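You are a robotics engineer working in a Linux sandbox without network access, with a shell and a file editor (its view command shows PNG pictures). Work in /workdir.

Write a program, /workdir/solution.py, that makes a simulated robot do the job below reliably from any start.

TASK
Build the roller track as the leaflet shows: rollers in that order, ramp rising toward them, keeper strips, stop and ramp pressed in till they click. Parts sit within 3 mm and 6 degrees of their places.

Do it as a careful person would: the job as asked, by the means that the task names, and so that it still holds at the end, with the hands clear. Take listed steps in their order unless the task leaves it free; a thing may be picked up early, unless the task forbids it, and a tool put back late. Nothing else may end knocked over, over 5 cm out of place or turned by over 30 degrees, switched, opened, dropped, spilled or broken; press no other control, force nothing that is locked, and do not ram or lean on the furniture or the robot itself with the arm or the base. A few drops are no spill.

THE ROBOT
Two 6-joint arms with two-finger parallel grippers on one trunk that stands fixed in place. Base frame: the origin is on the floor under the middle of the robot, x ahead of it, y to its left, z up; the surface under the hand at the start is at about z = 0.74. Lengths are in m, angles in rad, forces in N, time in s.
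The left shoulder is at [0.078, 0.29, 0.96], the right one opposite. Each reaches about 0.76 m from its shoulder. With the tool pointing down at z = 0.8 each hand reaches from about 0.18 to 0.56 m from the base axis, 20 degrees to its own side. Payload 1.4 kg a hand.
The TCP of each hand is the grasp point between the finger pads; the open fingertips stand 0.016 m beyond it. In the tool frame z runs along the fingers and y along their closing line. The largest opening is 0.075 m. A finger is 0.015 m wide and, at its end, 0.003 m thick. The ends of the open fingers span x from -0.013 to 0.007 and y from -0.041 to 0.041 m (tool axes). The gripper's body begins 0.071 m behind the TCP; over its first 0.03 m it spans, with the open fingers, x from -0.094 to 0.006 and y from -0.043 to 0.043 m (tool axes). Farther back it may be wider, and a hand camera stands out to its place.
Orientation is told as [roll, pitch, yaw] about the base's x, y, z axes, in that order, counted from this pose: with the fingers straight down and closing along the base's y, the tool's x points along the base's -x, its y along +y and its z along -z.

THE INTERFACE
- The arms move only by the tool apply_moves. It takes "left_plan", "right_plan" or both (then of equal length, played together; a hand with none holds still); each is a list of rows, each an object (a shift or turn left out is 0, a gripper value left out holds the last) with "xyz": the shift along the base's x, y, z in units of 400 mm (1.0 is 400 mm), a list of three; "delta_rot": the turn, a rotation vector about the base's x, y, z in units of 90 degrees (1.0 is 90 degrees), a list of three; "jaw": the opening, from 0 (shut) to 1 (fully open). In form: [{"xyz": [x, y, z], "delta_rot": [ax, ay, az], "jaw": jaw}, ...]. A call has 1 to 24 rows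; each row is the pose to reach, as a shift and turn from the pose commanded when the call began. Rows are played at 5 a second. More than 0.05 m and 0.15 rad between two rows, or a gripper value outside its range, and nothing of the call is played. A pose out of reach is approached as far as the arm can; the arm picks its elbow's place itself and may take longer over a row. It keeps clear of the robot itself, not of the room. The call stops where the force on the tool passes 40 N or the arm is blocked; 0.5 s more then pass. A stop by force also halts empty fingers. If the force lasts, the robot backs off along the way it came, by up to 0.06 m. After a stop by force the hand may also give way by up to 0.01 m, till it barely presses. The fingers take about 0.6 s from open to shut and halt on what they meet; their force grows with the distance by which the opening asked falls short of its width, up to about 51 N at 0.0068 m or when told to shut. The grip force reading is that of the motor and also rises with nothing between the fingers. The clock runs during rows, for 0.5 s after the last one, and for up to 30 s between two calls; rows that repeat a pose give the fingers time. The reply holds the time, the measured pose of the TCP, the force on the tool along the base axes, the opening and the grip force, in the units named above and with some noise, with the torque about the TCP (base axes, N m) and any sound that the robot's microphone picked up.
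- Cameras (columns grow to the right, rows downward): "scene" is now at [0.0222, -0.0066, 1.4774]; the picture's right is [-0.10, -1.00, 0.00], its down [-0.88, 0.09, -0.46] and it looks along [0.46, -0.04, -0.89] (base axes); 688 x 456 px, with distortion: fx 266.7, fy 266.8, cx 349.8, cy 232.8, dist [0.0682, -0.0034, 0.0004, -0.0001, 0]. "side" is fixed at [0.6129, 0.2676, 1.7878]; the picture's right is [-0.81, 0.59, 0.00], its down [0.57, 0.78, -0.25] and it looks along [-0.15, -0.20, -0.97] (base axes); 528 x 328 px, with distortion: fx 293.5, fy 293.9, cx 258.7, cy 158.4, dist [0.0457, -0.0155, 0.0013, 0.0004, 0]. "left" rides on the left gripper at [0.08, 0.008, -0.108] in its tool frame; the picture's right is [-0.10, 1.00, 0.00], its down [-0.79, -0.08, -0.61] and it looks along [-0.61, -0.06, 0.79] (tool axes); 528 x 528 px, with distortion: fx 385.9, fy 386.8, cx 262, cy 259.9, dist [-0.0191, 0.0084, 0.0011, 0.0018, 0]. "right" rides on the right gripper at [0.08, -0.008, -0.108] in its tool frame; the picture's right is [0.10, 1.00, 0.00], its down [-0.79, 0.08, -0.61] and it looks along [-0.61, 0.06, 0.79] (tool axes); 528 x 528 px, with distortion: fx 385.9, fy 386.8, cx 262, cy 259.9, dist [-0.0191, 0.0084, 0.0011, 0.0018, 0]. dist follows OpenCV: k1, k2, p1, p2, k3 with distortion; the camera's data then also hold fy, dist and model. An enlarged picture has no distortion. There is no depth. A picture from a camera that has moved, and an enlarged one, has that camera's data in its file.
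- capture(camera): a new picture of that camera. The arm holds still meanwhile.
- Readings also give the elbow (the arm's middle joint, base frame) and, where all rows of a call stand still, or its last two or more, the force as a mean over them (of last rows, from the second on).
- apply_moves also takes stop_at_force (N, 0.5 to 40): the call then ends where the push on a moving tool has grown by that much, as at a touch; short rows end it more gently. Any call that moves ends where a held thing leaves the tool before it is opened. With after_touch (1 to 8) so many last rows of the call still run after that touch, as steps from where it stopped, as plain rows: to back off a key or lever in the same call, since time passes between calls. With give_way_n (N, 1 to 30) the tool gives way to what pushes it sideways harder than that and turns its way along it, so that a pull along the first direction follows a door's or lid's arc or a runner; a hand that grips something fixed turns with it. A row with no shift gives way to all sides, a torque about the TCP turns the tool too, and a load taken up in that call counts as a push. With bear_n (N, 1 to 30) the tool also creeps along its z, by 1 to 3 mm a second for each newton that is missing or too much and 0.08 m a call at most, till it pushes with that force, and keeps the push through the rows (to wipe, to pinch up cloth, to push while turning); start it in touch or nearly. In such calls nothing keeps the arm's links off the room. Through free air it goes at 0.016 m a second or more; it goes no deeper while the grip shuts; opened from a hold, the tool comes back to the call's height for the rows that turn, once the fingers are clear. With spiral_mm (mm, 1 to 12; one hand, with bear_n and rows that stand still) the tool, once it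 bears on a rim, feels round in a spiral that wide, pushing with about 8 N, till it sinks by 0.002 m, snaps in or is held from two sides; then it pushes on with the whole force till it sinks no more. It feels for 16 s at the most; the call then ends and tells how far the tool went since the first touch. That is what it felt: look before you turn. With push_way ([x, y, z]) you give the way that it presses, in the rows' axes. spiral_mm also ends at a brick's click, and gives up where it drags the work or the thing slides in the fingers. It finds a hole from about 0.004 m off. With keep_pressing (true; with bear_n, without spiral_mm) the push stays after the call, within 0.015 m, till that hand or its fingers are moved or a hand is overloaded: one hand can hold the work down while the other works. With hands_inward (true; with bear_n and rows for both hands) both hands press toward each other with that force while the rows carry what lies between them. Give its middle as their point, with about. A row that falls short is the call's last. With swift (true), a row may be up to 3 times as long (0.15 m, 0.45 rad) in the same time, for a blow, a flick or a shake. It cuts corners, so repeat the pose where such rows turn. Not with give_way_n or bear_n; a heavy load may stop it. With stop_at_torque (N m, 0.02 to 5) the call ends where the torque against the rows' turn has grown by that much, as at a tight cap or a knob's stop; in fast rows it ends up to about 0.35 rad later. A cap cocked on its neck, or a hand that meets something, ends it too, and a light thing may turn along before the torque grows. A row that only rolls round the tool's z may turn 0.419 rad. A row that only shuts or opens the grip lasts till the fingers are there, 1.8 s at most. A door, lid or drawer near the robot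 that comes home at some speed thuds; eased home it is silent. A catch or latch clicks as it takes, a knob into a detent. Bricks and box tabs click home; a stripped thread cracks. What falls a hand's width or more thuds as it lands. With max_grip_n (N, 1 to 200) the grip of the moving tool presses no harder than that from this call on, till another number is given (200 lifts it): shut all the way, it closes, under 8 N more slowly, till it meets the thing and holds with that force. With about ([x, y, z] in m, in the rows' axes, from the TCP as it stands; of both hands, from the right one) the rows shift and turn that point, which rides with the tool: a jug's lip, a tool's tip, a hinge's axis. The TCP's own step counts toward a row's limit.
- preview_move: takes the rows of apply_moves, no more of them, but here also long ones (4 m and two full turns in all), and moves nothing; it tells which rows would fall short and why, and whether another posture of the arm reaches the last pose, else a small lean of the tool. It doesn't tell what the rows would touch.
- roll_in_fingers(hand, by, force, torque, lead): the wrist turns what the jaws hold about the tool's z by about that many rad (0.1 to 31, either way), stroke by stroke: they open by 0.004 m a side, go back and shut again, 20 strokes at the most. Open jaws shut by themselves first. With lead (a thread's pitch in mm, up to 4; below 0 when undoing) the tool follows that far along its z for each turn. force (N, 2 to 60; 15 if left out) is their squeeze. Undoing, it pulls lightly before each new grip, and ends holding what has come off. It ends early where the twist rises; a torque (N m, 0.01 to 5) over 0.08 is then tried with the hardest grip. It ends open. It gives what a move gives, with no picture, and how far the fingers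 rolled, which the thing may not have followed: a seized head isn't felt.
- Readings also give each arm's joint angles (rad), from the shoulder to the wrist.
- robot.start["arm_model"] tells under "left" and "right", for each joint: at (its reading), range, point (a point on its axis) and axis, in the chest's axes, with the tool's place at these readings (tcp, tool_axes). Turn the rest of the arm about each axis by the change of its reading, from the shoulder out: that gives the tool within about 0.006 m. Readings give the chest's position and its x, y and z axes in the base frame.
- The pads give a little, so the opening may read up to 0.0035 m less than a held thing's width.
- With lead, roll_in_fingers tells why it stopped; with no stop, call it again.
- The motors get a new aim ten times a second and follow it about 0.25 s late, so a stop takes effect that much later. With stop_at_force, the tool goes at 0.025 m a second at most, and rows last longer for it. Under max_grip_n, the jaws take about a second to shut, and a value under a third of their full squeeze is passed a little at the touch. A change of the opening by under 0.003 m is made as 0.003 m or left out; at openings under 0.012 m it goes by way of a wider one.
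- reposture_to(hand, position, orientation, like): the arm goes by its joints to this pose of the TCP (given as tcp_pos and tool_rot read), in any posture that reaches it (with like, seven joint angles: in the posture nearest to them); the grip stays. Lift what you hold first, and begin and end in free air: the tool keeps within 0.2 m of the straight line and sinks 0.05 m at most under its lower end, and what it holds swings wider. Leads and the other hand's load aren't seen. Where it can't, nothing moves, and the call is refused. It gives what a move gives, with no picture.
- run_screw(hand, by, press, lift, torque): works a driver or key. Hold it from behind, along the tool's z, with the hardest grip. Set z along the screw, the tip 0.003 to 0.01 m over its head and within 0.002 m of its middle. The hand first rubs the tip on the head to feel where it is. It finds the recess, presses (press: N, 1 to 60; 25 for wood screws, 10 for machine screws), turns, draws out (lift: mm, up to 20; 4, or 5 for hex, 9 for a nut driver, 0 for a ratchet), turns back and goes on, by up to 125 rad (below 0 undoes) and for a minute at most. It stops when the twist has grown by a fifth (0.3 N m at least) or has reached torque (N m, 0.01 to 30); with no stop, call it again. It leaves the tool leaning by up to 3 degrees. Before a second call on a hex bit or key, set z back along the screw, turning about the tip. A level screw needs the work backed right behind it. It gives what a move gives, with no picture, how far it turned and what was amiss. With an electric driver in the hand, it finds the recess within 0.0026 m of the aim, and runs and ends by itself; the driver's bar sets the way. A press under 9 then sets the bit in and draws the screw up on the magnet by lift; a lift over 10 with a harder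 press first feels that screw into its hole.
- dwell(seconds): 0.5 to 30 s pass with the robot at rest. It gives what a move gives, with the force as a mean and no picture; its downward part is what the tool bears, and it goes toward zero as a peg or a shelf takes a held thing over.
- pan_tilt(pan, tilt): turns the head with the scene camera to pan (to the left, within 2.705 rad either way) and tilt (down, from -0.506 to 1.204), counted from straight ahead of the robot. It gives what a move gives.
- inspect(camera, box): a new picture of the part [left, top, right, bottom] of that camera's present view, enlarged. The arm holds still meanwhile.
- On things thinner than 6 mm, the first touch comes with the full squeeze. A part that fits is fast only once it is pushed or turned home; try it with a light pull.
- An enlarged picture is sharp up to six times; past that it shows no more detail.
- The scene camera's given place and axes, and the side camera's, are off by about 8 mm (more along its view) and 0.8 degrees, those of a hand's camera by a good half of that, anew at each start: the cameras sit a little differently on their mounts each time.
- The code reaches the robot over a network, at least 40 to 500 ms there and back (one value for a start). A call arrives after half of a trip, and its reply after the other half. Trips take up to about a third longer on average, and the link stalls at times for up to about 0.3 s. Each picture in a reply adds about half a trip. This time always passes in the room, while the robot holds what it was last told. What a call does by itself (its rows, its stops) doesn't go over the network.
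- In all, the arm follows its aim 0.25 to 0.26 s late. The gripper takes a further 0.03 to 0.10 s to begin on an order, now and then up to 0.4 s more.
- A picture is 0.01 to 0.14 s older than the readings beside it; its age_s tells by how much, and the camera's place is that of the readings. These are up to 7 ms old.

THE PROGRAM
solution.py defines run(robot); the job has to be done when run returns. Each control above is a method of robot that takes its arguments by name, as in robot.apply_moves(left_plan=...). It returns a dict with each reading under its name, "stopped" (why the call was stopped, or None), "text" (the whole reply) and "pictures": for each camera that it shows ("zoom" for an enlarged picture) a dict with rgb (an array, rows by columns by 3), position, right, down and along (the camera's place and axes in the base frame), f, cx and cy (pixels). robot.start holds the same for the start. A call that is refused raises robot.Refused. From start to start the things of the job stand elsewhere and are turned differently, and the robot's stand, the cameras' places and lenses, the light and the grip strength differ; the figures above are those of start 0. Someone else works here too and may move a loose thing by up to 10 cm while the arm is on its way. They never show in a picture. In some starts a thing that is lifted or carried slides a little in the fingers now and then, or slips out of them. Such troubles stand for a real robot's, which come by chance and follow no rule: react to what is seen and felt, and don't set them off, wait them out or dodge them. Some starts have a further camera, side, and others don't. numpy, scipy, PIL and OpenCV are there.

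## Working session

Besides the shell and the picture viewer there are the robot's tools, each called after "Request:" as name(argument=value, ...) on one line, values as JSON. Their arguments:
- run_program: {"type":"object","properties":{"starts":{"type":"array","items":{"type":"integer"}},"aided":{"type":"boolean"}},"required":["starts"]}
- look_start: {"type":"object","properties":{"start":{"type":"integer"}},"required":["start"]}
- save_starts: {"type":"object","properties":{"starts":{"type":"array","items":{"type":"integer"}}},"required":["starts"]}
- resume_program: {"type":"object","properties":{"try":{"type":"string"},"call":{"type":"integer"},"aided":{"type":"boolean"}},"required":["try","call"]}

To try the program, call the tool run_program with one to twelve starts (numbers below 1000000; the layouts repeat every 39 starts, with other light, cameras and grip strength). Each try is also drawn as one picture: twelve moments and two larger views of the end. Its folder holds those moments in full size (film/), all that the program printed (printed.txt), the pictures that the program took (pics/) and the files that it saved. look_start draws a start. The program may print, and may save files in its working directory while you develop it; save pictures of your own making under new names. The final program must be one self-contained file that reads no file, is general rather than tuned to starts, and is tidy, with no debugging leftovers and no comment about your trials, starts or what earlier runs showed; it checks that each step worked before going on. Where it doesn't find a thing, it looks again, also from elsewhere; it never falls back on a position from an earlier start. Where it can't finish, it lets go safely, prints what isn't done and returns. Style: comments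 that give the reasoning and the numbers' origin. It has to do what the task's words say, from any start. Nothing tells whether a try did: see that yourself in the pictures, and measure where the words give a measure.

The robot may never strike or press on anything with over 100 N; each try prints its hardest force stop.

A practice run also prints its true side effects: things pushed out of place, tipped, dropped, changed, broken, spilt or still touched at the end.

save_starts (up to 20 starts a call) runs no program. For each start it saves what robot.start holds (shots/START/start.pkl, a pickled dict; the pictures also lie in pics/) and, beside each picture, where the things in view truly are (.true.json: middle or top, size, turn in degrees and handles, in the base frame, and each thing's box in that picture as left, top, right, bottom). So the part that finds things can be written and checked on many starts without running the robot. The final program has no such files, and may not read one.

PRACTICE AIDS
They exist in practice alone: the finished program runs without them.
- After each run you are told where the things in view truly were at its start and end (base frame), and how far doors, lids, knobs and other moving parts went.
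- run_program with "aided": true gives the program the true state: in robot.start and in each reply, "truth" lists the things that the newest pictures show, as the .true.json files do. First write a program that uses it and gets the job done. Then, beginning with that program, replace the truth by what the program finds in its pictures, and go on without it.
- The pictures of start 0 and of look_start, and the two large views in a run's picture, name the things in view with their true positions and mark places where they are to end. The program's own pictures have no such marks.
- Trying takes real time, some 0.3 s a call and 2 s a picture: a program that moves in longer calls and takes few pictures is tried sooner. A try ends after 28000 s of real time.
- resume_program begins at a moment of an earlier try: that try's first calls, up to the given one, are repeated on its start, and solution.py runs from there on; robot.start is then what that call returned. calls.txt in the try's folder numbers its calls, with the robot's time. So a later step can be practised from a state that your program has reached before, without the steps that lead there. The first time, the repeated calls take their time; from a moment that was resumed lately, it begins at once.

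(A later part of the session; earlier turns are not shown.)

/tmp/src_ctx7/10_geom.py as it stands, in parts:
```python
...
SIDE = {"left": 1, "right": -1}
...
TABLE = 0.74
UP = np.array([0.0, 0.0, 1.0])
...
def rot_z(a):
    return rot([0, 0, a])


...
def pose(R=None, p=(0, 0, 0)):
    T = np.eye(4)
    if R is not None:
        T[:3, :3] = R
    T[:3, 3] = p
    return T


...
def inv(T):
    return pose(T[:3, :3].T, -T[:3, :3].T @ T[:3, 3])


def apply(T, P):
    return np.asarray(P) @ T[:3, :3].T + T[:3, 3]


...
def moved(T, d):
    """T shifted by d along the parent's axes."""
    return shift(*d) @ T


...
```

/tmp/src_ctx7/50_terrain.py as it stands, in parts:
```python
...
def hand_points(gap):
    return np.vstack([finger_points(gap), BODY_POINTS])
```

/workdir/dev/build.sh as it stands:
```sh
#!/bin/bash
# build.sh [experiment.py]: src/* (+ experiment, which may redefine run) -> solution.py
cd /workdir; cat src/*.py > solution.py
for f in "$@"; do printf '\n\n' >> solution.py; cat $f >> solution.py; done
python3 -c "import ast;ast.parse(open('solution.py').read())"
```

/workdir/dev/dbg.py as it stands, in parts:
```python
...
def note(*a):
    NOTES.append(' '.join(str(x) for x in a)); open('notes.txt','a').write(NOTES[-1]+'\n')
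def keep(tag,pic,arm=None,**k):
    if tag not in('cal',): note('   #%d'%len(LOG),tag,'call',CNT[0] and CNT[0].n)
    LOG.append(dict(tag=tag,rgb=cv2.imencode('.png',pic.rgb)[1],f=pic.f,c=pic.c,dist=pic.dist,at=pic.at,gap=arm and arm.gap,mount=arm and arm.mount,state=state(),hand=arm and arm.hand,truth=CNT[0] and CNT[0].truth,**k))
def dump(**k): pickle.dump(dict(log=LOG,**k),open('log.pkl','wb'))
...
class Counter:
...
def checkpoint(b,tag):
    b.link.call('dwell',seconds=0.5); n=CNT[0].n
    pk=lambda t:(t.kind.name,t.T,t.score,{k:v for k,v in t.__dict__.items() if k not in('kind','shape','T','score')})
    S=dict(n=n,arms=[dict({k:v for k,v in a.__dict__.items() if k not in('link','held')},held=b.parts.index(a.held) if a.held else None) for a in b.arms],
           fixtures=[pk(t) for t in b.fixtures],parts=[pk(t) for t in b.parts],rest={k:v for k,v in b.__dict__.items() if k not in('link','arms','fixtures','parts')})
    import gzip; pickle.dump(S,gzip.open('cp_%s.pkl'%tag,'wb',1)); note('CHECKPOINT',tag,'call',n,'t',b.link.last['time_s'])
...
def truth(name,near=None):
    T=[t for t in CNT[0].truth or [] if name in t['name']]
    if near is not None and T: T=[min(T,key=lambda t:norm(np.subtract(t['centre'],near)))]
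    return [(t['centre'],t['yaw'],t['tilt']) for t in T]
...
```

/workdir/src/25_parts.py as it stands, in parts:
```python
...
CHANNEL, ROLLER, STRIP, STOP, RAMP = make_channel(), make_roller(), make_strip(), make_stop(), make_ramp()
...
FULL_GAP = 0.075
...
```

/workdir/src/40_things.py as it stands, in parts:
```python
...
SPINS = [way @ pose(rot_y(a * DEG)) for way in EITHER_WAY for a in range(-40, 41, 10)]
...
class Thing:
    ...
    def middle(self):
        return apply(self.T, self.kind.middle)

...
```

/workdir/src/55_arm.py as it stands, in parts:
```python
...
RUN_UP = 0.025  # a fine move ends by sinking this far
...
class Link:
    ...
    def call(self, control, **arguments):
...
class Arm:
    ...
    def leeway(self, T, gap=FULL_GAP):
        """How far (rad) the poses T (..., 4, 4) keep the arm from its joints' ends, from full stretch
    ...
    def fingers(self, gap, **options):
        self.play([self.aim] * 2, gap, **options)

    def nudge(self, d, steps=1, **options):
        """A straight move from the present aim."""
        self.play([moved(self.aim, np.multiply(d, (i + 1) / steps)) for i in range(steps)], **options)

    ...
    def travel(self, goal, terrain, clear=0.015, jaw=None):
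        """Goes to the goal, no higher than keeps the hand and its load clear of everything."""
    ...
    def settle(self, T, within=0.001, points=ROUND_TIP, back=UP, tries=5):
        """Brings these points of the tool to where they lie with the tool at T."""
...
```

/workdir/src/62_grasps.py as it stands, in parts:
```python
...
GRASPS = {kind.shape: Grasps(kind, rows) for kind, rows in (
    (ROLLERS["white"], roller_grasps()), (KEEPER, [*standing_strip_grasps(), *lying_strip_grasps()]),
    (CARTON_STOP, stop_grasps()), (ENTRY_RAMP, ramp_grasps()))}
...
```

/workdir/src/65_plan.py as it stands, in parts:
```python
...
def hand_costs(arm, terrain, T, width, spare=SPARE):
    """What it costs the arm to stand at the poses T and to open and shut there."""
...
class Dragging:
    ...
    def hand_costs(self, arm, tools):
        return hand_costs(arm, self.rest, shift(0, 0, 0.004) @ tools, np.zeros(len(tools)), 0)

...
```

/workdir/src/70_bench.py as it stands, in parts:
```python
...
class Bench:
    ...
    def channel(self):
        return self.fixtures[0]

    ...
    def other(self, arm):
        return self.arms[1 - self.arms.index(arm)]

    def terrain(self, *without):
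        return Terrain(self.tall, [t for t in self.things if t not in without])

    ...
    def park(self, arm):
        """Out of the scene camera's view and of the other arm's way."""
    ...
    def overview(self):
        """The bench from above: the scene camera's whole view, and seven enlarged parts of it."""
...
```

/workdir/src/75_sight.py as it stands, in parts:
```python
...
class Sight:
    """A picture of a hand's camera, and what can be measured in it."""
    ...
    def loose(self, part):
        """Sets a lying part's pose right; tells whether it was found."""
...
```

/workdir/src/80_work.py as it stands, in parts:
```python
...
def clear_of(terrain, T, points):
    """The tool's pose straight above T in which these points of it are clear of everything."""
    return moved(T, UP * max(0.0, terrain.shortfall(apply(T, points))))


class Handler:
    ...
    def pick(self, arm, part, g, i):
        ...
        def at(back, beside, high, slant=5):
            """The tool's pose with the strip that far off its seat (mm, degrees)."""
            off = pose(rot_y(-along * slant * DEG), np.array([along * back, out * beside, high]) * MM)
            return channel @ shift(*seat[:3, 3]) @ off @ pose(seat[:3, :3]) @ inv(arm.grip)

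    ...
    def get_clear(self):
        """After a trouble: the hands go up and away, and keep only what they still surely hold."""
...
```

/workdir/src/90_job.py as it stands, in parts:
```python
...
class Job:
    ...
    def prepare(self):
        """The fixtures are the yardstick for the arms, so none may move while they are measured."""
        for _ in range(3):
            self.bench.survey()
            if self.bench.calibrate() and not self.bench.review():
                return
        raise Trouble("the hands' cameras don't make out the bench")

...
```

```bash
cd /workdir && python3 dev/multi.py 035 11:36 11:37 11:39 >/dev/null 2>&1; cat dev/multi.py; cat src/40_things.py; sed -n 95,289p src/45_survey.py
```

```text
# multi.py run start:idx ... : kept pictures of several tries with their items
exec(open('/workdir/dev/lib.py').read())
import functools
@functools.lru_cache(1)
def L(s): return pickle.load(open('/workdir/runs/%s_start%s/log.pkl'%(sys.argv[1],s),'rb'))['log']
ims=[]
for a in sys.argv[2:]:
    s,i=a.split(':'); l=L(s)[int(i)]; p=unkeep(l); items=[(KINDS[n].shape,inv(p.at)@T) for n,T in l.get('items',[])][:1 if l['tag']!='view' else None]; hid=[]
    if l.get('mount') is not None: g=make_gripper(l['gap']); del g.planes[-1]; hid=[(g,inv(l['mount']),0)]
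    ims.append(overlay(p,items,hid,scale=400/p.size[0],gam=.75,step=5)[:330])
mont(ims,4,'/tmp/m.png',None,sys.argv[2:])

# ---------------------------------------------------------------- the things on the bench

def resting(shape, down):
    """Pose of a shape that lies on the plane z = 0 with its direction `down` downward, centred."""
    down = unit(down)
    axis = np.cross(down, -UP)
    R = rot(unit(axis) * np.arccos(-down[2])) if norm(axis) > 1e-6 else rot_x(np.pi * (down[2] > 0))
    P = shape.hull @ R.T
    return pose(R, -np.r_[(P.min(0) + P.max(0))[:2] / 2, P[:, 2].min()])


class Kind:
    """downs: the directions in the part's frame that can point down when it rests.
    twins: the turns that leave it looking the same."""

    def __init__(self, name, shape, paints, downs=((0, 0, -1),), twins=(np.eye(4),)):
        self.name, self.shape, self.paints, self.twins = name, shape, paints, twins
        self.rests = [resting(shape, d) for d in downs]
        self.middle = (shape.hull.min(0) + shape.hull.max(0)) / 2
        self.skin = shape.skin(0.003)
        self.round = shape is ROLLER


HALF_TURN = pose(rot_z(np.pi))
EITHER_WAY = (np.eye(4), HALF_TURN)
SPINS = [way @ pose(rot_y(a * DEG)) for way in EITHER_WAY for a in range(-40, 41, 10)]
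ROLLERS = {paints[0]: Kind(paints[0] + " roller", ROLLER, paints, twins=SPINS)
           for paints in (["blue"], ["red"], ["white", "shaded white"])}
# A lying strip rests on its head's side and its web's edge: 4 mm over 30 mm.
KEEPER = Kind("keeper strip", STRIP, ["orange"], [(0, 0, -1), (0, -30, -4), (0, 0, 1)], EITHER_WAY)
CARTON_STOP = Kind("stop", STOP, ["yellow", "black"], [(0, 0, -1), (1, 0, 0.03), (0, 1, -0.1), (0, 0, 1)], EITHER_WAY)
ENTRY_RAMP = Kind("ramp", RAMP, ["black"], [(0, 0, -1), (-1, 0, 0), (1, 0, 0), (0, 1, 0), (0, -1, 0), (11.3, 0, 29.2)])
TRACK = Kind("channel", CHANNEL, ["white"])
ROLLER_RACK = Kind("rack", RACK, ["black"])
STRIP_HOLDER = Kind("holder", HOLDER, ["black"])


class Thing:
    """A thing and its pose in the base frame. seat: its place in the channel's frame, once there.
    fast: it has been pressed home."""

    def __init__(self, kind, T, score=0.0):
        self.kind, self.shape, self.T, self.score = kind, kind.shape, T, score
        self.seat, self.fast = None, False
        self.trail = []  # the poses that it was dragged from

    @property
    def middle(self):
        return apply(self.T, self.kind.middle)

    def lies_at(self, T):
        """Whether it has that pose, as far as one picture can tell."""
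        if self.kind.round:
            return norm(self.middle - T[:3, 3]) < 0.004 and norm(np.cross(self.T[:3, 1], T[:3, 1])) < 6 * DEG
        return (norm(self.middle - apply(T, self.kind.middle)) < 0.006
                and min(apart(self.T, T @ twin)[1] for twin in self.kind.twins) < 8 * DEG)


def notch(colour, k):
    return ROLLERS[colour], shift(NOTCHES[k] * MM, 0, 25 * MM)


# The leaflet's steps: the kinds of parts with their seats. The notches count from the stop's end.
STEPS = [[notch("blue", 7), notch("red", 1), notch("red", 4)],
         [notch("white", k) for k in (0, 2, 3, 5, 6)],
         [(KEEPER, shift(x * MM, y * MM, 3 * MM)) for x in (-103, 103) for y in (-28, 28)],
         [(CARTON_STOP, shift(-225 * MM, 0, 3 * MM))],
         [(ENTRY_RAMP, shift(222 * MM, 0, 3 * MM))]]
PLACES = sum(STEPS, [])


def hiders_in(pic, things, margin=0.5 * MM):
    back = inv(pic.at)
    return [(t.shape, back @ t.T, margin) for t in things]


def painted(pic, kind, T, hiders):
    """The share of what shows of a part at T (camera's frame) that has its colour, and how much shows."""
    P = kind.skin[::3]
    eye = inv(T)[:3, 3]
    C = apply(T, P[~kind.shape.hides(P, eye, -0.3 * MM)])
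    count = len(C)
    C = C[(C[:, 2] > 0.03) & pic.inside(pic.project(C), 1)]
    for other, at, margin in hiders:
        back = inv(at)
        C = C[~other.hides(apply(back, C), back[:3, 3], margin + 0.5 * MM)]
    if len(C) < 8:
        return 0.0, 0.0
    u = pic.project(C)
    u = np.round(u + unit(pic.project(apply(T, kind.middle)) - u) * 1.5).astype(int).clip(0, pic.size - 1)
    hit = np.any([pic.paint(p)[u[:, 1], u[:, 0]] for p in kind.paints], axis=0)
    return float(hit.mean()), len(C) / count


def play(kind, T, shift_sd, turn_sd, axes=np.eye(3), pivot=None):
    """Spread for a part at T that may be off along and about `axes`, turning about its middle or the pivot."""
    frame = pose(T[:3, :3].T @ axes, kind.middle if pivot is None else apply(inv(T), pivot))
    spread = adjoint(frame) * np.r_[np.broadcast_to(shift_sd, 3), np.broadcast_to(turn_sd, 3)]
    if kind.round:
        spread[4] = 0  # a roller's spin doesn't show
    return spread


def silhouette(pic, shape, T, canvas, value=1):
    """Paint a shape at T (base frame) into a canvas of the picture's size."""
    for V in shape.corners:
        u = np.round(pic.pixels(apply(T, V)) * 8).astype(np.int32)
        cv2.fillConvexPoly(canvas, cv2.convexHull(u), value, shift=3)
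    return canvas


def cradles(things):
    """The poses in which racks and channel can hold a roller."""
    seats = {ROLLER_RACK: RACK_SEATS, TRACK: [(x, 0, 25) for x in NOTCHES]}
    return [t.T @ shift(*np.multiply(p, MM)) for t in things for p in seats.get(t.kind, ())]


def grounded(kind, T, eye, others):
    """One picture tells little of distance: slide the part along the line of sight to the
    lowest place where it lies on the mat or on the other things."""
    middle = apply(T, kind.middle)
    ray = (eye - middle) / (eye - middle)[2]
    if kind.round:
        for seat in cradles(others):
            if norm(middle + ray * (seat[2, 3] - middle[2]) - seat[:3, 3]) < 0.006:
                return seat
    if kind is KEEPER and T[2, 2] > 0.97:
        for slot in [t.T @ pose(rot_z(np.pi / 2), (x * MM, 0, 4 * MM))
                     for t in others if t.kind is STRIP_HOLDER for x in HOLDER_SLOTS]:
            along, across, _ = apply(inv(slot), T[:3, 3] + ray * (slot[2, 3] - T[2, 3]))
            if abs(across) < 0.004 and abs(along) < 0.035 and abs(T[:3, 0] @ slot[:3, 1]) < 0.05:
                return slot @ shift(along, 0, 0)
    P = apply(T, kind.skin)
    lifts = TABLE - P[:, 2].min() + np.arange(0, 0.05, 0.001)
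    P = P[::2] + lifts[:, None, None] * ray
    depth = np.zeros(len(lifts))
    for t in others:
        Q = apply(inv(t.T), P)
        near = np.all((Q > t.shape.hull.min(0)) & (Q < t.shape.hull.max(0)), axis=2)
        gaps = np.zeros(near.shape)
        gaps[near] = t.shape.gap(Q[near])
        depth = np.maximum(depth, -gaps.min(1))
    # An overlap of 1 mm is within the error of the poses.
    return moved(T, ray * lifts[np.argmin(lifts + 15 * np.maximum(depth - MM, 0) + 2 * depth)])
            merit = fit.share
            if kind is TRACK:  # the yellow label lies at the stop's end
                label = np.round(view.project(apply(fit.T, box(-195, -85, 2, 13, 3, 3) * MM))).astype(np.int32)
                patch = cv2.fillConvexPoly(np.zeros(weight.shape, np.uint8), cv2.convexHull(label), 1) > 0
                merit += 0.3 * view.paint("yellow")[patch].sum() / max(patch.sum(), 1)
            fits.append((merit, fit))
    fit = max(fits, key=lambda f: f[0], default=(0, None))[1]
    return fit if fit and fit.share > 0.3 else None


def level_camera(view, fits):
    """The camera's height and lean that put all these fitted things flat on the mat."""
    at = view.at
    for _ in range(2):
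        H, g = np.diag(np.array([0.012, 0.8 * DEG, 0.8 * DEG]) ** -2), np.zeros(3)
        about = shift(*at[:3, 3])
        for fit in fits:
            T = at @ fit.T
            flat = pose(rot_z(heading(T[:3, 0])), [T[0, 3], T[1, 3], TABLE])
            # Floor of the error: a model that is 0.3 % too big looks 2 mm too near.
            doubt = np.linalg.inv(fit.info + np.eye(6))[2:5, 2:5] + np.diag([0.001, 0.1 * DEG, 0.1 * DEG]) ** 2
            J = adjoint(inv(flat) @ about)[2:5, 2:5]
            H += J.T @ np.linalg.solve(doubt, J)
            g -= J.T @ np.linalg.solve(doubt, log_pose(inv(flat) @ T)[2:5])
        at = about @ motion(np.r_[0, 0, np.linalg.solve(H, g), 0]) @ inv(about) @ at
    return at


def find_fixtures(view, area):
    """Channel, racks and holders; sets the view's camera right on the way."""
    def share(*names):
        return np.any([view.paint(n) for n in names], axis=0) & (area > 0)

    mat, orange = view.paint("mat"), share("orange")
    weights = {TRACK: share("white") + 0.6 * share("yellow") + 0.3 * share("black") - 0.5 * mat,
               ROLLER_RACK: share("black", "red", "blue") + 0.8 * share("white") + 0.3 * orange - 1.0 * mat,
               STRIP_HOLDER: share("black") + 0.5 * orange - 1.0 * mat}
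    found = []
    for kind in (TRACK, ROLLER_RACK, ROLLER_RACK, STRIP_HOLDER, STRIP_HOLDER):
        taken = cover(view, [Thing(k, view.at @ f.T) for k, f in found], 5)
        fit = find_fixture(view, kind, np.where(taken, -1, weights[kind]))
        if fit:
            found.append((kind, fit))
    view.at = level_camera(view, [fit for _, fit in found])
    things = []
    for kind, fit in found:
        T = view.at @ fit.T
        p = view.ground(view.project(fit.T[:3, 3]), TABLE)[0]
        T = inv(view.at) @ pose(rot_z(heading(T[:3, 0])), p)
        fit = fit_shape(view, at_first(kind), T, np.diag([0.0015, 0.0015, 0, 0, 0, 0.005]))
        things.append(Thing(kind, view.at @ fit.T, fit.share))
    return things


def find_channel_again(view, area, shape, was, fixed):
    """The pose of the channel, whose shape includes its parts: where it was, else anywhere. Or None."""
    weight = ((area > 0) & ~cover(view, fixed, 2)) * (1.0 - 1.5 * view.paint("mat"))
    guesses = [was]
    for u, yaw, _ in best_boxes(weight, 480, 68, 3, 2.5 * DEG):
        # Both ends look alike once the label is covered; a push doesn't turn it half round.
        yaw += np.pi * (np.cos(yaw - heading(was[:3, 0])) < 0)
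        guesses.append(pose(rot_z(yaw), view.ground(u, TABLE + 0.012)[0] - 0.012 * UP))
    fits = [fit_shape(view, shape, inv(view.at) @ T, np.diag([0.008, 0.006, 0, 0, 0, 0.03])) for T in guesses]
    fit = max(fits, key=lambda f: f.share)
    note(" channel again", np.round([f.share for f in fits], 2), mmdeg(inv(was) @ view.at @ fit.T))
    return view.at @ fit.T if fit.share > 0.35 else None


def judge(pic, kind, fit, hiders, mask=None):
    """How well a fit explains the picture, from 0 to 1: by its edges, by its colour, and by
    how little of the mask (the colour that is still unexplained) lies right round it."""
    score = fit.share * painted(pic, kind, fit.T, hiders)[0] ** 2 - 0.002 * fit.strain
    if mask is not None:
        u = pic.project(apply(fit.T, kind.shape.hull))
        ring = np.zeros(mask.shape, np.uint8)
        for width, value in ((9, 1), (4, 0)):
            cv2.polylines(ring, [cv2.convexHull(np.round(u).astype(np.int32))], True, value, width)
        inside = silhouette(pic, kind.shape, pic.at @ fit.T, np.zeros_like(ring))
        score *= 1 - mask[ring > inside].mean() if (ring > inside).any() else 0
    return score


def stances(view, kind, u, yaw, mask, keep):
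    """The ways to lie, round the pixel u, whose silhouettes best match the mask."""
    r = int(np.ptp(kind.shape.hull, axis=0).max() / MM * 0.75) + 12
    origin = np.round(u).astype(int) - r
    patch = cv2.getRectSubPix(mask.astype(np.float32), (2 * r + 1, 2 * r + 1), tuple((origin + r).astype(float)))
    patch = cv2.resize(patch, None, fx=0.5, fy=0.5, interpolation=cv2.INTER_AREA)
    yaws = yaw + np.array([0, np.pi]) if kind is KEEPER else np.arange(0, np.pi * (1 if kind.round else 2), 10 * DEG)
    ranked = []
    for rest in kind.rests:
        high = apply(rest, kind.middle)[2]
        for a in yaws:
            T = pose(rot_z(a), view.ground(u, TABLE + high)[0] - high * UP) @ rest
            outline_px = (view.pixels(apply(T, kind.shape.hull)) - origin) / 2 - 5
            shape = np.zeros(np.array(patch.shape) - 10, np.uint8)
            cv2.fillConvexPoly(shape, cv2.convexHull(np.round(outline_px * 8).astype(np.int32)), 1, shift=3)
            rim = cv2.dilate(shape, disc(5)) - shape
            match = cv2.matchTemplate(patch, (shape - 0.5 * rim).astype(np.float32), cv2.TM_CCORR)
            _, top, _, (col, row) = cv2.minMaxLoc(match)
            # Pixels of the colour that are explained count for, those claimed without it against.
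            ranked.append((2 * top - shape.sum(), moved(T, np.array([5 - row, 5 - col, 0]) * 2 * MM)))
    ranked.sort(key=lambda s: -s[0])
    best = []
    for _, T in ranked:
        if len(best) < keep and all(apart(T, other)[1] > 25 * DEG for other in best):
            best.append(T)
    return best


def find_cradled(view, kind, known):
    """The best match for a roller in the free seats of racks and channel, or None."""
    found = []
    hiders = hiders_in(view, known, -1 * MM)
    for t in known:
        for seat in cradles([t]):
            T = inv(view.at) @ seat
            free = all(norm(u.middle - seat[:3, 3]) > 0.02 for u in known if u.kind.round)
            if free and painted(view, kind, T, hiders)[0] > 0.6:
                fit = fit_shape(view, kind.shape, T, play(kind, seat, [0.0015, 0.0015, 0], 0.01), hiders)
                # The empty channel is white and full of edges, too.
                found.append(Thing(kind, seat, fit.share - 0.3 * (t.kind is TRACK and "white" in kind.paints)))
    return max((t for t in found if t.score > 0.3), key=lambda t: t.score, default=None)


def find_part(view, kind, mask, known):
    """The best match for a part among the pixels of the mask, or None."""
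    length, width = {KEEPER: (200, 30), CARTON_STOP: (55, 45)}.get(kind, (38, 38))
    eye, best = view.at[:3, 3], None
    for u, yaw, weight in best_boxes(mask, length, width, 3, 3 * DEG if kind is KEEPER else 30 * DEG):
        if best and (best.score > 0.5 or weight < 0.4):
            break
        near = [t for t in known if t.shape.gap(apply(inv(t.T), view.ground(u, TABLE + 0.02)))[0] < length * MM]
        hiders = hiders_in(view, near, -1 * MM)
        for T in stances(view, kind, u, yaw, mask, 2 if kind.round else 8):
            for loose in (0.1, 1.0)[:1 + bool(near)]:  # next to other things it may lie on them, tipped
                turns = np.array([6, 1.5, 0] if kind is KEEPER else [7, 7, 0]) * loose + [0, 0, 3]
                spread = play(kind, T, [0.004, 0.004, 0], turns * DEG, rot_z(heading(T[:3, 0])))
                fit = fit_shape(view, kind.shape, inv(view.at) @ T, spread, hiders, keep=2)
                lain = grounded(kind, view.at @ fit.T, eye, near)
                fit = fit_shape(view, kind.shape, inv(view.at) @ lain, spread * [0.4, 0.4, 0, 0.2, 0.2, 0.2], hiders, 2)
                # In doubt, the plain way to lie is the likelier one.
                score = judge(view, kind, fit, hiders, mask) - 0.03 * loose - 0.1 * (lain[2, 2] < -0.5)
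                if best is None or score > best.score:
                    best = Thing(kind, lain if kind.round else view.at @ fit.T, score)
    return best if best and best.score > 0.2 else None


def find_as_before(view, part, known, mask=None):
    """How well a part matches the picture where it is thought to be."""
    hiders = hiders_in(view, [t for t in known if t is not part], -1 * MM)
    spread = play(part.kind, part.T, [0.0015, 0.0015, 0], 0.7 * DEG)
    return judge(view, part.kind, fit_shape(view, part.shape, inv(view.at) @ part.T, spread, hiders), hiders, mask)


def unexplained(view, area, kind, things, anywhere):
    """Mask of the kind's colour, without what the known things account for. The channel has a yellow
    label, and shadows and grooves are dark; so stop and ramp are looked for on other things only at need."""
    alike = [t for t in things if kind.paints[0] in t.kind.paints]
    if not anywhere and kind in (CARTON_STOP, ENTRY_RAMP):
        alike = [t for t in things if kind is ENTRY_RAMP or t.kind is TRACK]
    mask = view.paint(kind.paints[0]) & ~cover(view, alike, 1)
    mask = (mask & ((area if kind is not KEEPER else cv2.dilate(area, np.ones((21, 1)), iterations=3)) > 0)).astype(np.uint8)
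    if anywhere:
        mask = cv2.morphologyEx(mask, cv2.MORPH_OPEN, disc(7 if kind is CARTON_STOP else 13))
    if kind is CARTON_STOP:  # its pad belongs to it; the folding rule is yellow too, but far longer
        mask = cv2.morphologyEx(mask, cv2.MORPH_CLOSE, disc(23))
        for blob in cv2.findContours(mask, cv2.RETR_EXTERNAL, cv2.CHAIN_APPROX_SIMPLE)[0]:
            if max(cv2.minAreaRect(blob)[1]) > 125 and not anywhere:
                cv2.drawContours(mask, [blob], 0, 0, cv2.FILLED)
    return mask > 0


def find_parts(view, area, kinds, known, before=()):
    """Looks for one part of each of the kinds listed, outside of the known things. A part of `before`
    that still lies as it did keeps its pose, which may stem from a closer look."""
    found = []
    for kind in kinds:
        things = known + found
        mask = unexplained(view, area, kind, things, False)
        part = kind.round and find_cradled(view, kind, things) or find_part(view, kind, mask, things)
        if kind in (CARTON_STOP, ENTRY_RAMP) and (part is None or part.score < 0.4):
            upon = cover(view, [t for t in things if t.kind is TRACK], 50).astype(np.uint8)
            other = find_part(view, kind, unexplained(view, area & upon, kind, things, True), things)
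            part = other if other and other.score > (part.score if part else 0.25) else part
        for old in before:
            if old.kind is kind and old not in found and (part is None or norm(old.middle - part.middle) < 0.04):
                old.score = find_as_before(view, old, things, None if kind.round else mask)
                if old.score > (part.score - 0.06 if part else 0.35):
                    part = old
            if old.kind is kind and part and norm(old.middle - part.middle) < 0.1:
                part.trail = old.trail or part.trail
        if part:
            found.append(part)
    return found
```

View /tmp/m.png

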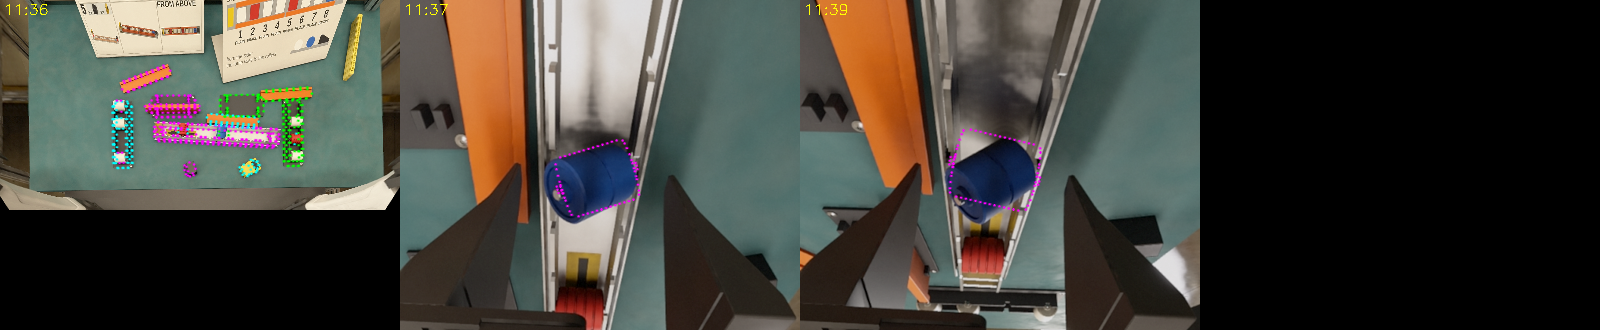

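```bash
cd /workdir && for d in runs/0[23]*; do [ -f $d/notes.txt ] || continue; awk -v d=${d#runs/} '/^pick|^to |^next|^drag/{if($1=="pick")p=$2" "$3; l=$0} /^ *>>.*left the tool/{s=$0; sub(/.*>> /,"",s); sub(/: the held.*/,"",s); print d, "|", p, "|", substr(l,1,44), "|", s, "| prev:", substr(prev,1,30); w=1} w&&/^pick/{print "      ->", substr($0,1,70); w=0} !/#/{prev=$0}' $d/notes.txt; done | cut -c1-200; ls runs | grep -c "^0[23]"
```

```text
030_start18 | blue roller | pick blue roller right cost 0.8 [0.402 0.013 | 250 apply_moves stopped in row 6 (right hand) | prev:  gap 39.0 of 40.0 force 51
      -> pick blue roller right cost 1.3 [0.4   0.012 0.765] w40 tip[ 4  0 11] 
030_start18 | keeper strip | pick keeper strip left cost 8.7 [0.468 0.128 | 505 apply_moves stopped in row 6 (left hand) | prev:  gap 36.6 of 38.0 force 51
      -> pick keeper strip right cost 10.1 [ 0.234 -0.379  0.745] w38 tip[-40  
030_start18 | keeper strip | pick keeper strip left cost 9.1 [0.461 0.167 | 1043 apply_moves stopped in row 6 (left hand) | prev:  gap 36.4 of 38.0 force 51
      -> pick keeper strip left cost 9.5 [0.461 0.169 0.744] w38 tip[-80  -1  1
030_start2 | white roller | pick white roller right cost 0.5 [ 0.354 -0. | 272 apply_moves stopped in row 6 (right hand) | prev:  gap 39.0 of 40.0 force 52
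      -> pick white roller right cost 0.5 [ 0.486 -0.382  0.763] w40 tip[ 0  0 
030_start2 | keeper strip | to left w13 tip[52  0 30] dir[-0.17  0.   -0 | 972 apply_moves stopped in row 4 (right hand) | prev: to left w13 tip[52  0 30] dir[
      -> pick keeper strip right cost 7.6 [ 0.329 -0.578  0.747] w38 tip[ 0 -3 
035_start11 | blue roller | next goal cost 0.1 [ 0.393 -0.254  0.765] | 193 apply_moves stopped in row 6 (right hand) | prev: next goal cost 0.1 [ 0.393 -0.
      -> pick blue roller right cost 0.8 [ 0.401 -0.099  0.765] w40 tip[ 0  0 1
035_start13 | keeper strip | to right w13 tip[-52   0  30] dir[ 0.5  -0.  | 476 apply_moves heard: thud | stopped in row 15 (left hand) | prev: to right w13 tip[-52   0  30] 
      -> pick keeper strip left cost 7.1 [0.422 0.333 0.745] w38 tip[40 -3 19] 
035_start15 | red roller | pick red roller right cost 0.5 [ 0.383 -0.42 | 218 apply_moves stopped in row 6 (right hand) | prev:  gap 39.1 of 40.0 force 54
      -> pick red roller right cost 0.7 [ 0.383 -0.429  0.763] w40 tip[3 0 9] d
035_start5 | keeper strip | to left w13 tip[ 0  0 30] dir[ 0.  0. -1.] l | 421 apply_moves stopped in row 5 (right hand) | prev: to left w13 tip[ 0  0 30] dir[
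      -> pick keeper strip left cost 8.7 [0.547 0.104 0.749] w38 tip[40 -2 19] 
035_start6 | red roller | pick red roller right cost 0.9 [ 0.419 -0.28 | 212 apply_moves stopped in row 6 (right hand) | prev:  gap 39.2 of 40.0 force 51
      -> pick red roller right cost 1.0 [ 0.419 -0.286  0.763] w40 tip[-4  0 11
035_start9 | keeper strip | next goal cost 0.1 [ 0.461 -0.083  0.748] | 406 apply_moves stopped in row 2 (right hand) | prev: next goal cost 0.1 [ 0.461 -0.
      -> pick keeper strip left cost 7.8 [ 0.365 -0.095  0.745] w38 tip[ 0 -3 1
38
```

```bash
cd /workdir && sed -n 1,255p src/30_vision.py
```

```text
# ---------------------------------------------------------------- pictures

BINS = 8  # edge directions told apart in the coarse search
MAT_RGB = np.array([0.6, 0.94, 1.0])  # the mat's colour in a light that makes the white rollers grey


class Picture:
    """One picture with its camera: projection, and maps of where edges lie."""

    def __init__(self, data):
        self.rgb = data["rgb"]
        self.size = np.array(self.rgb.shape[1::-1])
        self.f = np.array([data["f"], data.get("fy", data["f"])], float)
        self.c = np.array([data["cx"], data["cy"]], float)
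        self.dist = None if data.get("dist") is None else np.array(data["dist"], float)
        axes = np.array([data["right"], data["down"], data["along"]]).T
        self.at = pose(Rotation.from_matrix(axes).as_matrix(), data["position"])  # as it is believed to be
        # The root evens out contrast, so that black parts keep their edges.
        self.tone = cv2.GaussianBlur(np.sqrt(self.rgb.astype(np.float32) + 8), (0, 0), 0.8)
        self._nearest = self._grain = self._paints = None

    def project(self, P):
        xy = P[..., :2] / np.maximum(P[..., 2:], 1e-3)
        if self.dist is not None:
            k1, k2, p1, p2, _ = self.dist
            x, y = xy[..., 0], xy[..., 1]
            r = np.minimum(x * x + y * y, 4.0)
            d = 1 + r * (k1 + r * k2)
            xy = np.stack([x * d + 2 * p1 * x * y + p2 * (r + 2 * x * x),
                           y * d + p1 * (r + 2 * y * y) + 2 * p2 * x * y], -1)
        return xy * self.f + self.c

    def rays(self, u):
        xy = (np.asarray(u, float).reshape(-1, 2) - self.c) / self.f
        if self.dist is not None:
            xy = cv2.undistortPoints(xy[:, None], np.eye(3), self.dist)[:, 0]
        return np.c_[xy, np.ones(len(xy))]

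    def inside(self, u, border=0):
        return np.all((u >= border) & (u <= self.size - 1 - border), axis=-1)

    def pixels(self, P):
        """Where points of the base frame show."""
        return self.project(apply(inv(self.at), P))

    def ground(self, u, z):
        """The points at height z that the pixels u show."""
        ray = self.rays(u) @ self.at[:3, :3].T
        return self.at[:3, 3] + ray * (z - self.at[2, 3]) / ray[:, 2:]

    def paint(self, name):
        """Mask of one of the colours on the bench; the limits lie midway between their hues."""
        if self._paints is None:
            rgb = cv2.GaussianBlur(self.rgb, (0, 0), 1.0).astype(np.float32)
            h, s, v = cv2.split(cv2.cvtColor(rgb, cv2.COLOR_RGB2HSV))
            mat = (h > 130) & (h < 210) & (s > 0.17) & (s < 0.6) & (v > 40)
            # The mat is the same in every light, so it serves to take out colour cast and exposure.
            gain = MAT_RGB / (np.median(rgb[mat], axis=0) if mat.mean() > 0.01 else 100 * MAT_RGB)
            blown = rgb.min(2) > 225
            h, s, v = cv2.split(cv2.cvtColor(rgb * gain.astype(np.float32), cv2.COLOR_RGB2HSV))
            h = (h + 40) % 360 - 40
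            green = (h > 155) & (h < 208) & (s > 0.25) & ~blown
            vivid = (s > 0.4) & (v > 0.35)
            self._paints = {
                "mat": green & (v > 0.42), "red": vivid & (h < 8), "orange": vivid & (h >= 8) & (h < 36),
                "yellow": vivid & (h >= 36) & (h < 80), "blue": vivid & (h > 208) & (h < 245),
                "white": ~green & (s < 0.33) & (v > 1.1), "shaded white": ~green & (s < 0.33) & (v > 0.72),
                "black": (v < 0.42) | (~green & ~vivid & (v <= 1.1))}
        return self._paints[name]

    def slopes(self):
        return [cv2.Sobel(self.tone, cv2.CV_32F, *d, scale=1 / 8) for d in ((1, 0), (0, 1))]

    @property
    def grain(self):
        """The slope that noise and the mat's mottle give; an edge must stand out of it."""
        if self._grain is None:
            gx, gy = self.slopes()
            self._grain = max(0.035, float(np.percentile(np.sqrt((gx * gx + gy * gy).sum(2))[::3, ::3], 40)))
        return self._grain

    def nearest_edges(self):
        """For each direction and pixel, the nearest edge pixel of about that direction."""
        if self._nearest is None:
            gx, gy = self.slopes()
            xx, xy, yy = (gx * gx).sum(2), (gx * gy).sum(2), (gy * gy).sum(2)
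            angle = 0.5 * np.arctan2(2 * xy, xx - yy)
            strength = np.sqrt(xx + yy)
            gain = 60 / self.grain
            dx, dy = [np.clip(strength * gain * f(angle), -3e4, 3e4).astype(np.int16) for f in (np.cos, np.sin)]
            edge = cv2.Canny(dx, dy, 130, 240, L2gradient=True) > 0
            self._nearest = np.full((BINS,) + edge.shape + (2,), -999, np.int16)
            for b in range(BINS):
                mask = edge & (np.abs(np.sin(angle - b * np.pi / BINS)) < 0.36)
                if mask.any():
                    label = cv2.distanceTransformWithLabels((~mask).astype(np.uint8), cv2.DIST_L2, 3,
                                                            labelType=cv2.DIST_LABEL_PIXEL)[1]
                    self._nearest[b] = np.argwhere(mask)[:, ::-1].astype(np.int16)[label - 1]
        return self._nearest

    def edge_offsets(self, u, n, reach):
        """How far along the normals n the best edge lies from the pixels u (nan: none)."""
        s = np.arange(-reach - 1.5, reach + 1.51, 0.5)
        along = np.c_[n[:, 1], -n[:, 0]]
        profile = 0
        for k in (-1.5, 0, 1.5):
            m = (u[:, None] + n[:, None] * s[:, None] + along[:, None] * k).astype(np.float32)
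            profile = profile + cv2.remap(self.tone, m[..., 0], m[..., 1], cv2.INTER_LINEAR,
                                          borderMode=cv2.BORDER_REPLICATE) / 3
        g = np.linalg.norm(profile[:, 3:] - profile[:, :-3], axis=2) / 1.5
        s = (s[3:] + s[:-3]) / 2
        mid = g[:, 1:-1]
        peak = (mid >= g[:, 2:]) & (mid > g[:, :-2]) & (mid > 1.8 * self.grain)
        merit = peak * np.minimum(mid / self.grain, 10) * np.exp(-(s[1:-1] / (0.7 * reach)) ** 2)
        j = merit.argmax(1) + 1
        i = np.arange(len(j))
        bend = np.minimum(g[i, j - 1] - 2 * g[i, j] + g[i, j + 1], -1e-6)
        return np.where(merit.max(1) > 0, s[j] + 0.25 * (g[i, j - 1] - g[i, j + 1]) / bend, np.nan)


def outline(pic, shape, T, hiders=(), step=5.0):
    """Points on the edges that show of a shape at T: places, edge directions, weights, outward directions.

    T and the poses of the hiders (shape, pose, margin) are in the camera's frame.
    """
    eye = inv(T)[:3, 3]
    E = shape.edges
    a, d = E[:, :3], E[:, 3:6] - E[:, :3]
    sight = eye - a - d / 2
    span = np.linalg.norm(np.cross(d, unit(sight)), axis=1) / np.linalg.norm(sight, axis=1) * pic.f[0] / step
    count = np.clip(np.round(span), span > 0.4, 200).astype(int)
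    i = np.repeat(np.arange(len(E)), count)
    t = (np.arange(len(i)) - np.repeat(np.cumsum(count) - count, count) + 0.75) / (count[i] + 0.5)
    P, D, E = a[i] + d[i] * t[:, None], unit(d)[i], E[i]
    n1, n2, radius = E[:, 6:9], E[:, 9:12], E[:, 12:13]
    sight = unit(eye - P)
    front1, front2 = [np.einsum("ij,ij->i", n, sight) >= 0 for n in (n1, n2)]
    out = unit(np.cross(D, sight))
    out *= np.sign(np.einsum("ij,ij->i", out, n1 + n2))[:, None]
    rim = front1 != front2
    P = P + radius * np.where(rim[:, None], out, unit(n1 + n2))
    # A rounded edge is tested where the sharp corner of its solid is.
    probe = P + radius * unit(n1 + n2) * 0.75
    w = np.where(rim, E[:, 13], E[:, 14] * front1)
    C = apply(T, P)
    keep = (w > 0) & (C[:, 2] > 0.03) & pic.inside(pic.project(C), 3)
    keep[keep] = ~shape.hides(probe[keep], eye, -0.15 * MM)
    for other, at, margin in hiders:
        back = inv(at)
        keep[keep] = ~other.hides(apply(back, C[keep]), back[:3, 3], margin)
    return P[keep], D[keep], w[keep], (out * rim[:, None])[keep]


def linearise(pic, P, D, T):
    """Pixels, edge normals, and how a small motion in the shape's frame shifts the edges."""
    C = apply(T, P)
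    u = pic.project(C)
    flow = np.stack([(pic.project(C + T[:3, k] * 1e-5) - u) / 1e-5 for k in range(3)], -1)
    t = unit(np.einsum("ijk,ik->ij", flow, D))
    n = np.c_[-t[:, 1], t[:, 0]]
    push = np.einsum("ij,ijk->ik", n, flow)
    return u, n, np.c_[push, np.cross(P, push)]


class Fit:
    """T: pose in the camera's frame. info: what the picture tells of a motion in the shape's
    frame. share: the part of the outline that lies on edges. seen: the outline's length, px."""

    def __init__(self, T, info=None, share=0.0, seen=0.0, strain=0.0):
        self.T, self.share, self.seen, self.strain = T, share, seen, strain
        self.info = np.zeros((6, 6)) if info is None else info


def search(pic, shape, T, spread, hiders, keep):
    """Coarse search round T: the best few distinct values of xi, for poses T * motion(spread @ xi)."""
    P, D, w, _ = outline(pic, shape, T, hiders, 4.0)
    if len(P) < 12:
        return []
    rng = np.random.default_rng(0)
    pick = rng.permutation(len(P))[:350]
    P, D, w = P[pick], D[pick], w[pick]
    u, n, J = linearise(pic, P, D, T)
    J = J @ spread
    sway = float(np.sqrt(np.mean((J * J).sum(1))))
    if sway < 1.0:
        return [np.zeros(spread.shape[1])]
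    bins = np.round(np.arctan2(n[:, 1], n[:, 0]) / np.pi * BINS).astype(int) % BINS
    nearest = pic.nearest_edges()
    P32, top = P.astype(np.float32), pic.size - 1

    def misses(xi, m=len(P)):
        v = xi @ spread.T
        R = (T[:3, :3] @ Rotation.from_rotvec(v[:, 3:]).as_matrix()).astype(np.float32)
        u = pic.project(P32[:m] @ R.transpose(0, 2, 1) + apply(T, v[:, :3])[:, None].astype(np.float32))
        at = np.clip(u + 0.5, 0, top).astype(int)
        return nearest[bins[:m], at[..., 1], at[..., 0]] - u

    def merit(xi, width, m=len(P)):
        miss = (misses(xi, m) ** 2).sum(2)
        return np.exp(-miss / (2 * width ** 2)) @ w[:m] / w[:m].sum() - 0.002 * (xi * xi).sum(1)

    k = spread.shape[1]
    xi = rng.normal(size=(int(np.clip(12 * sway ** 2, 60, 4000)), k)) * 1.2
    xi[0] = 0
    width = float(np.clip(sway / 4, 1.5, 7))
    xi = xi[np.argsort(-merit(xi, width, min(len(P), 160)))[:int(np.clip(5 * sway, 12, 90))]]
    for width in np.geomspace(width, 1.0, 9):
        miss = misses(xi)
        weight = w / (1 + (miss * miss).sum(2) / width ** 2) ** 2 / (width ** 2 * len(P) / 60)
        JW = J.T * weight[:, None]
        pull = JW @ (miss * n).sum(2)[..., None] - xi[..., None]
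        xi = xi + np.linalg.solve(JW @ J + np.eye(k), pull)[..., 0]
    best = []
    for x in xi[np.argsort(-merit(xi, 1.0))]:
        if all(np.sqrt(np.mean((J @ (x - y)) ** 2)) > 1.2 for y in best):
            best.append(x)
        if len(best) == keep:
            break
    return best


def refine(pic, shape, T0, spread, xi, hiders, reaches=(3.0, 2.0, 1.5)):
    """Pull the outline onto the edges next to it, to a fraction of a pixel."""
    P, D, w, out = outline(pic, shape, T0 @ motion(spread @ xi), hiders, 4.0)
    if len(P) < 12:
        return Fit(T0)
    # Neighbouring points err alike, so a whole outline counts as 40 independent ones at most.
    trust = 1 / (0.3 ** 2 * max(1.0, w.sum() / 40))
    # Blur makes a thing look a little fatter or thinner; that must not be taken for distance.
    x = np.r_[xi, 0]
    for reach in reaches:
        u, n, J = linearise(pic, P, D, T0 @ motion(spread @ x[:-1]))
        A = np.c_[J @ spread, 0.3 * np.sign((J[:, :3] * out).sum(1))]
        miss = pic.edge_offsets(u, n, reach) - A[:, -1] * x[-1]
        found = np.isfinite(miss)
        miss, step = np.nan_to_num(miss), np.zeros(len(x))
        for _ in range(3):
            weight = found * w * trust / (1 + ((miss - A @ step) / (0.4 * reach)) ** 2)
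            step = np.linalg.solve((A.T * weight) @ A + np.eye(len(x)), (A.T * weight) @ miss - x)
        x = x + step
    share = (found * w * np.exp(-0.5 * ((miss - A @ step) / 0.7) ** 2)).sum() / w.sum()
    fat = (J.T * weight) @ A[:, -1]
    info = (J.T * weight) @ J - np.outer(fat, fat) / (1 + weight @ A[:, -1] ** 2)
    return Fit(T0 @ motion(spread @ x[:-1]), info, share, 4.0 * w.sum(), float(x @ x))


def fit_shape(pic, shape, T, spread, hiders=(), keep=3):
    """The pose near T that best explains the picture.

    spread (6 x k) holds the standard motions, in the shape's frame, by which T may be off.
    """
    fits = [refine(pic, shape, T, spread, xi, hiders) for xi in search(pic, shape, T, spread, hiders, keep)]
    return max(fits, key=lambda f: f.share - 0.002 * f.strain, default=Fit(T))
```

```bash
cd /workdir && cat > dev/x_drop0.py <<'EOF'
def run(robot):
    c=Counter(robot); rng=np.random.default_rng(int(abs(robot.start['left_tcp_pos'][0])*1e5))
    try:
        job=Job(c); job.prepare(); b=job.bench; h=job.handler; checkpoint(b,'cal')
        xs=list(rng.permutation([-.17,-.085,0,.085,.17]))
        for part in sorted([p for p in b.parts if p.kind.round and p.middle[2]<TABLE+.024],key=lambda p:'white' not in p.kind.name):
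            if not xs: break
            try:
                g=GRASPS[ROLLER]; ter=b.terrain(part)
                cs=[hand_costs(a,ter,part.T@g.at,g.span)+g.cost for a in b.arms]; k,i=np.unravel_index(np.argmin(cs),np.shape(cs)); arm=b.arms[k]
                opts=[x for x in xs if (apply(b.channel.T,[x,0,0])[1])*SIDE[arm.hand]>-.1]
                if not opts or np.min(cs)>20: continue
                x=opts[0]; xs.remove(x)
                T=part.T@g.at[i]; b.park(b.other(arm)); hover=moved(clear_of(b.terrain(),T,hand_points(FULL_GAP)),.012*UP)
                arm.travel(moved(hover,RUN_UP*UP),b.terrain(),jaw=FULL_GAP); arm.settle(hover,tries=1); Sight(b,arm).loose(part); h.pick(arm,part,g,i)
                P=b.channel.T@pose(rot_z(rng.uniform(-.6,.6)),[x+rng.uniform(-.02,.02),rng.uniform(-.02,.02),rng.uniform(.075,.1)])
                Ts=[P@tw@inv(arm.grip) for tw in SPINS]; T=max(Ts,key=lambda T:min(arm.leeway(T),.3)-abs(T[2,2]+1)*3)
                arm.travel(T,b.terrain()); arm.fingers(.05); arm.held=None; arm.fingers(FULL_GAP); arm.nudge(.02*UP,3)
                b.link.call('dwell',seconds=2); part.T=moved(P,(TABLE+.04-P[2,3])*UP)
                s=Sight(b,arm); keep('drop',s.pic,arm,items=[(part.kind.name,part.T)],drop=P)
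                v=b.overview(); v.at=b.eye; keep('view',v,items=[(t.kind.name,t.T) for t in b.things],drop=P)
                tr=truth(part.kind.name.split()[-1],part.middle); note('DROP',part.kind.name,np.round(apply(inv(b.channel.T),tr[0][0])*1e3),tr,np.round((inv(b.channel.T)@P)[:3,3]*1e3))
                part.T=pose(part.T[:3,:3],tr[0][0])
            except Trouble as e: note('TROUBLE',e); h.get_clear()
    except Exception: note(traceback.format_exc()); print('CRASH')
    finally: dump()
EOF
dev/build.sh dev/dbg.py dev/x_drop0.py
```

```text
(no output)
```

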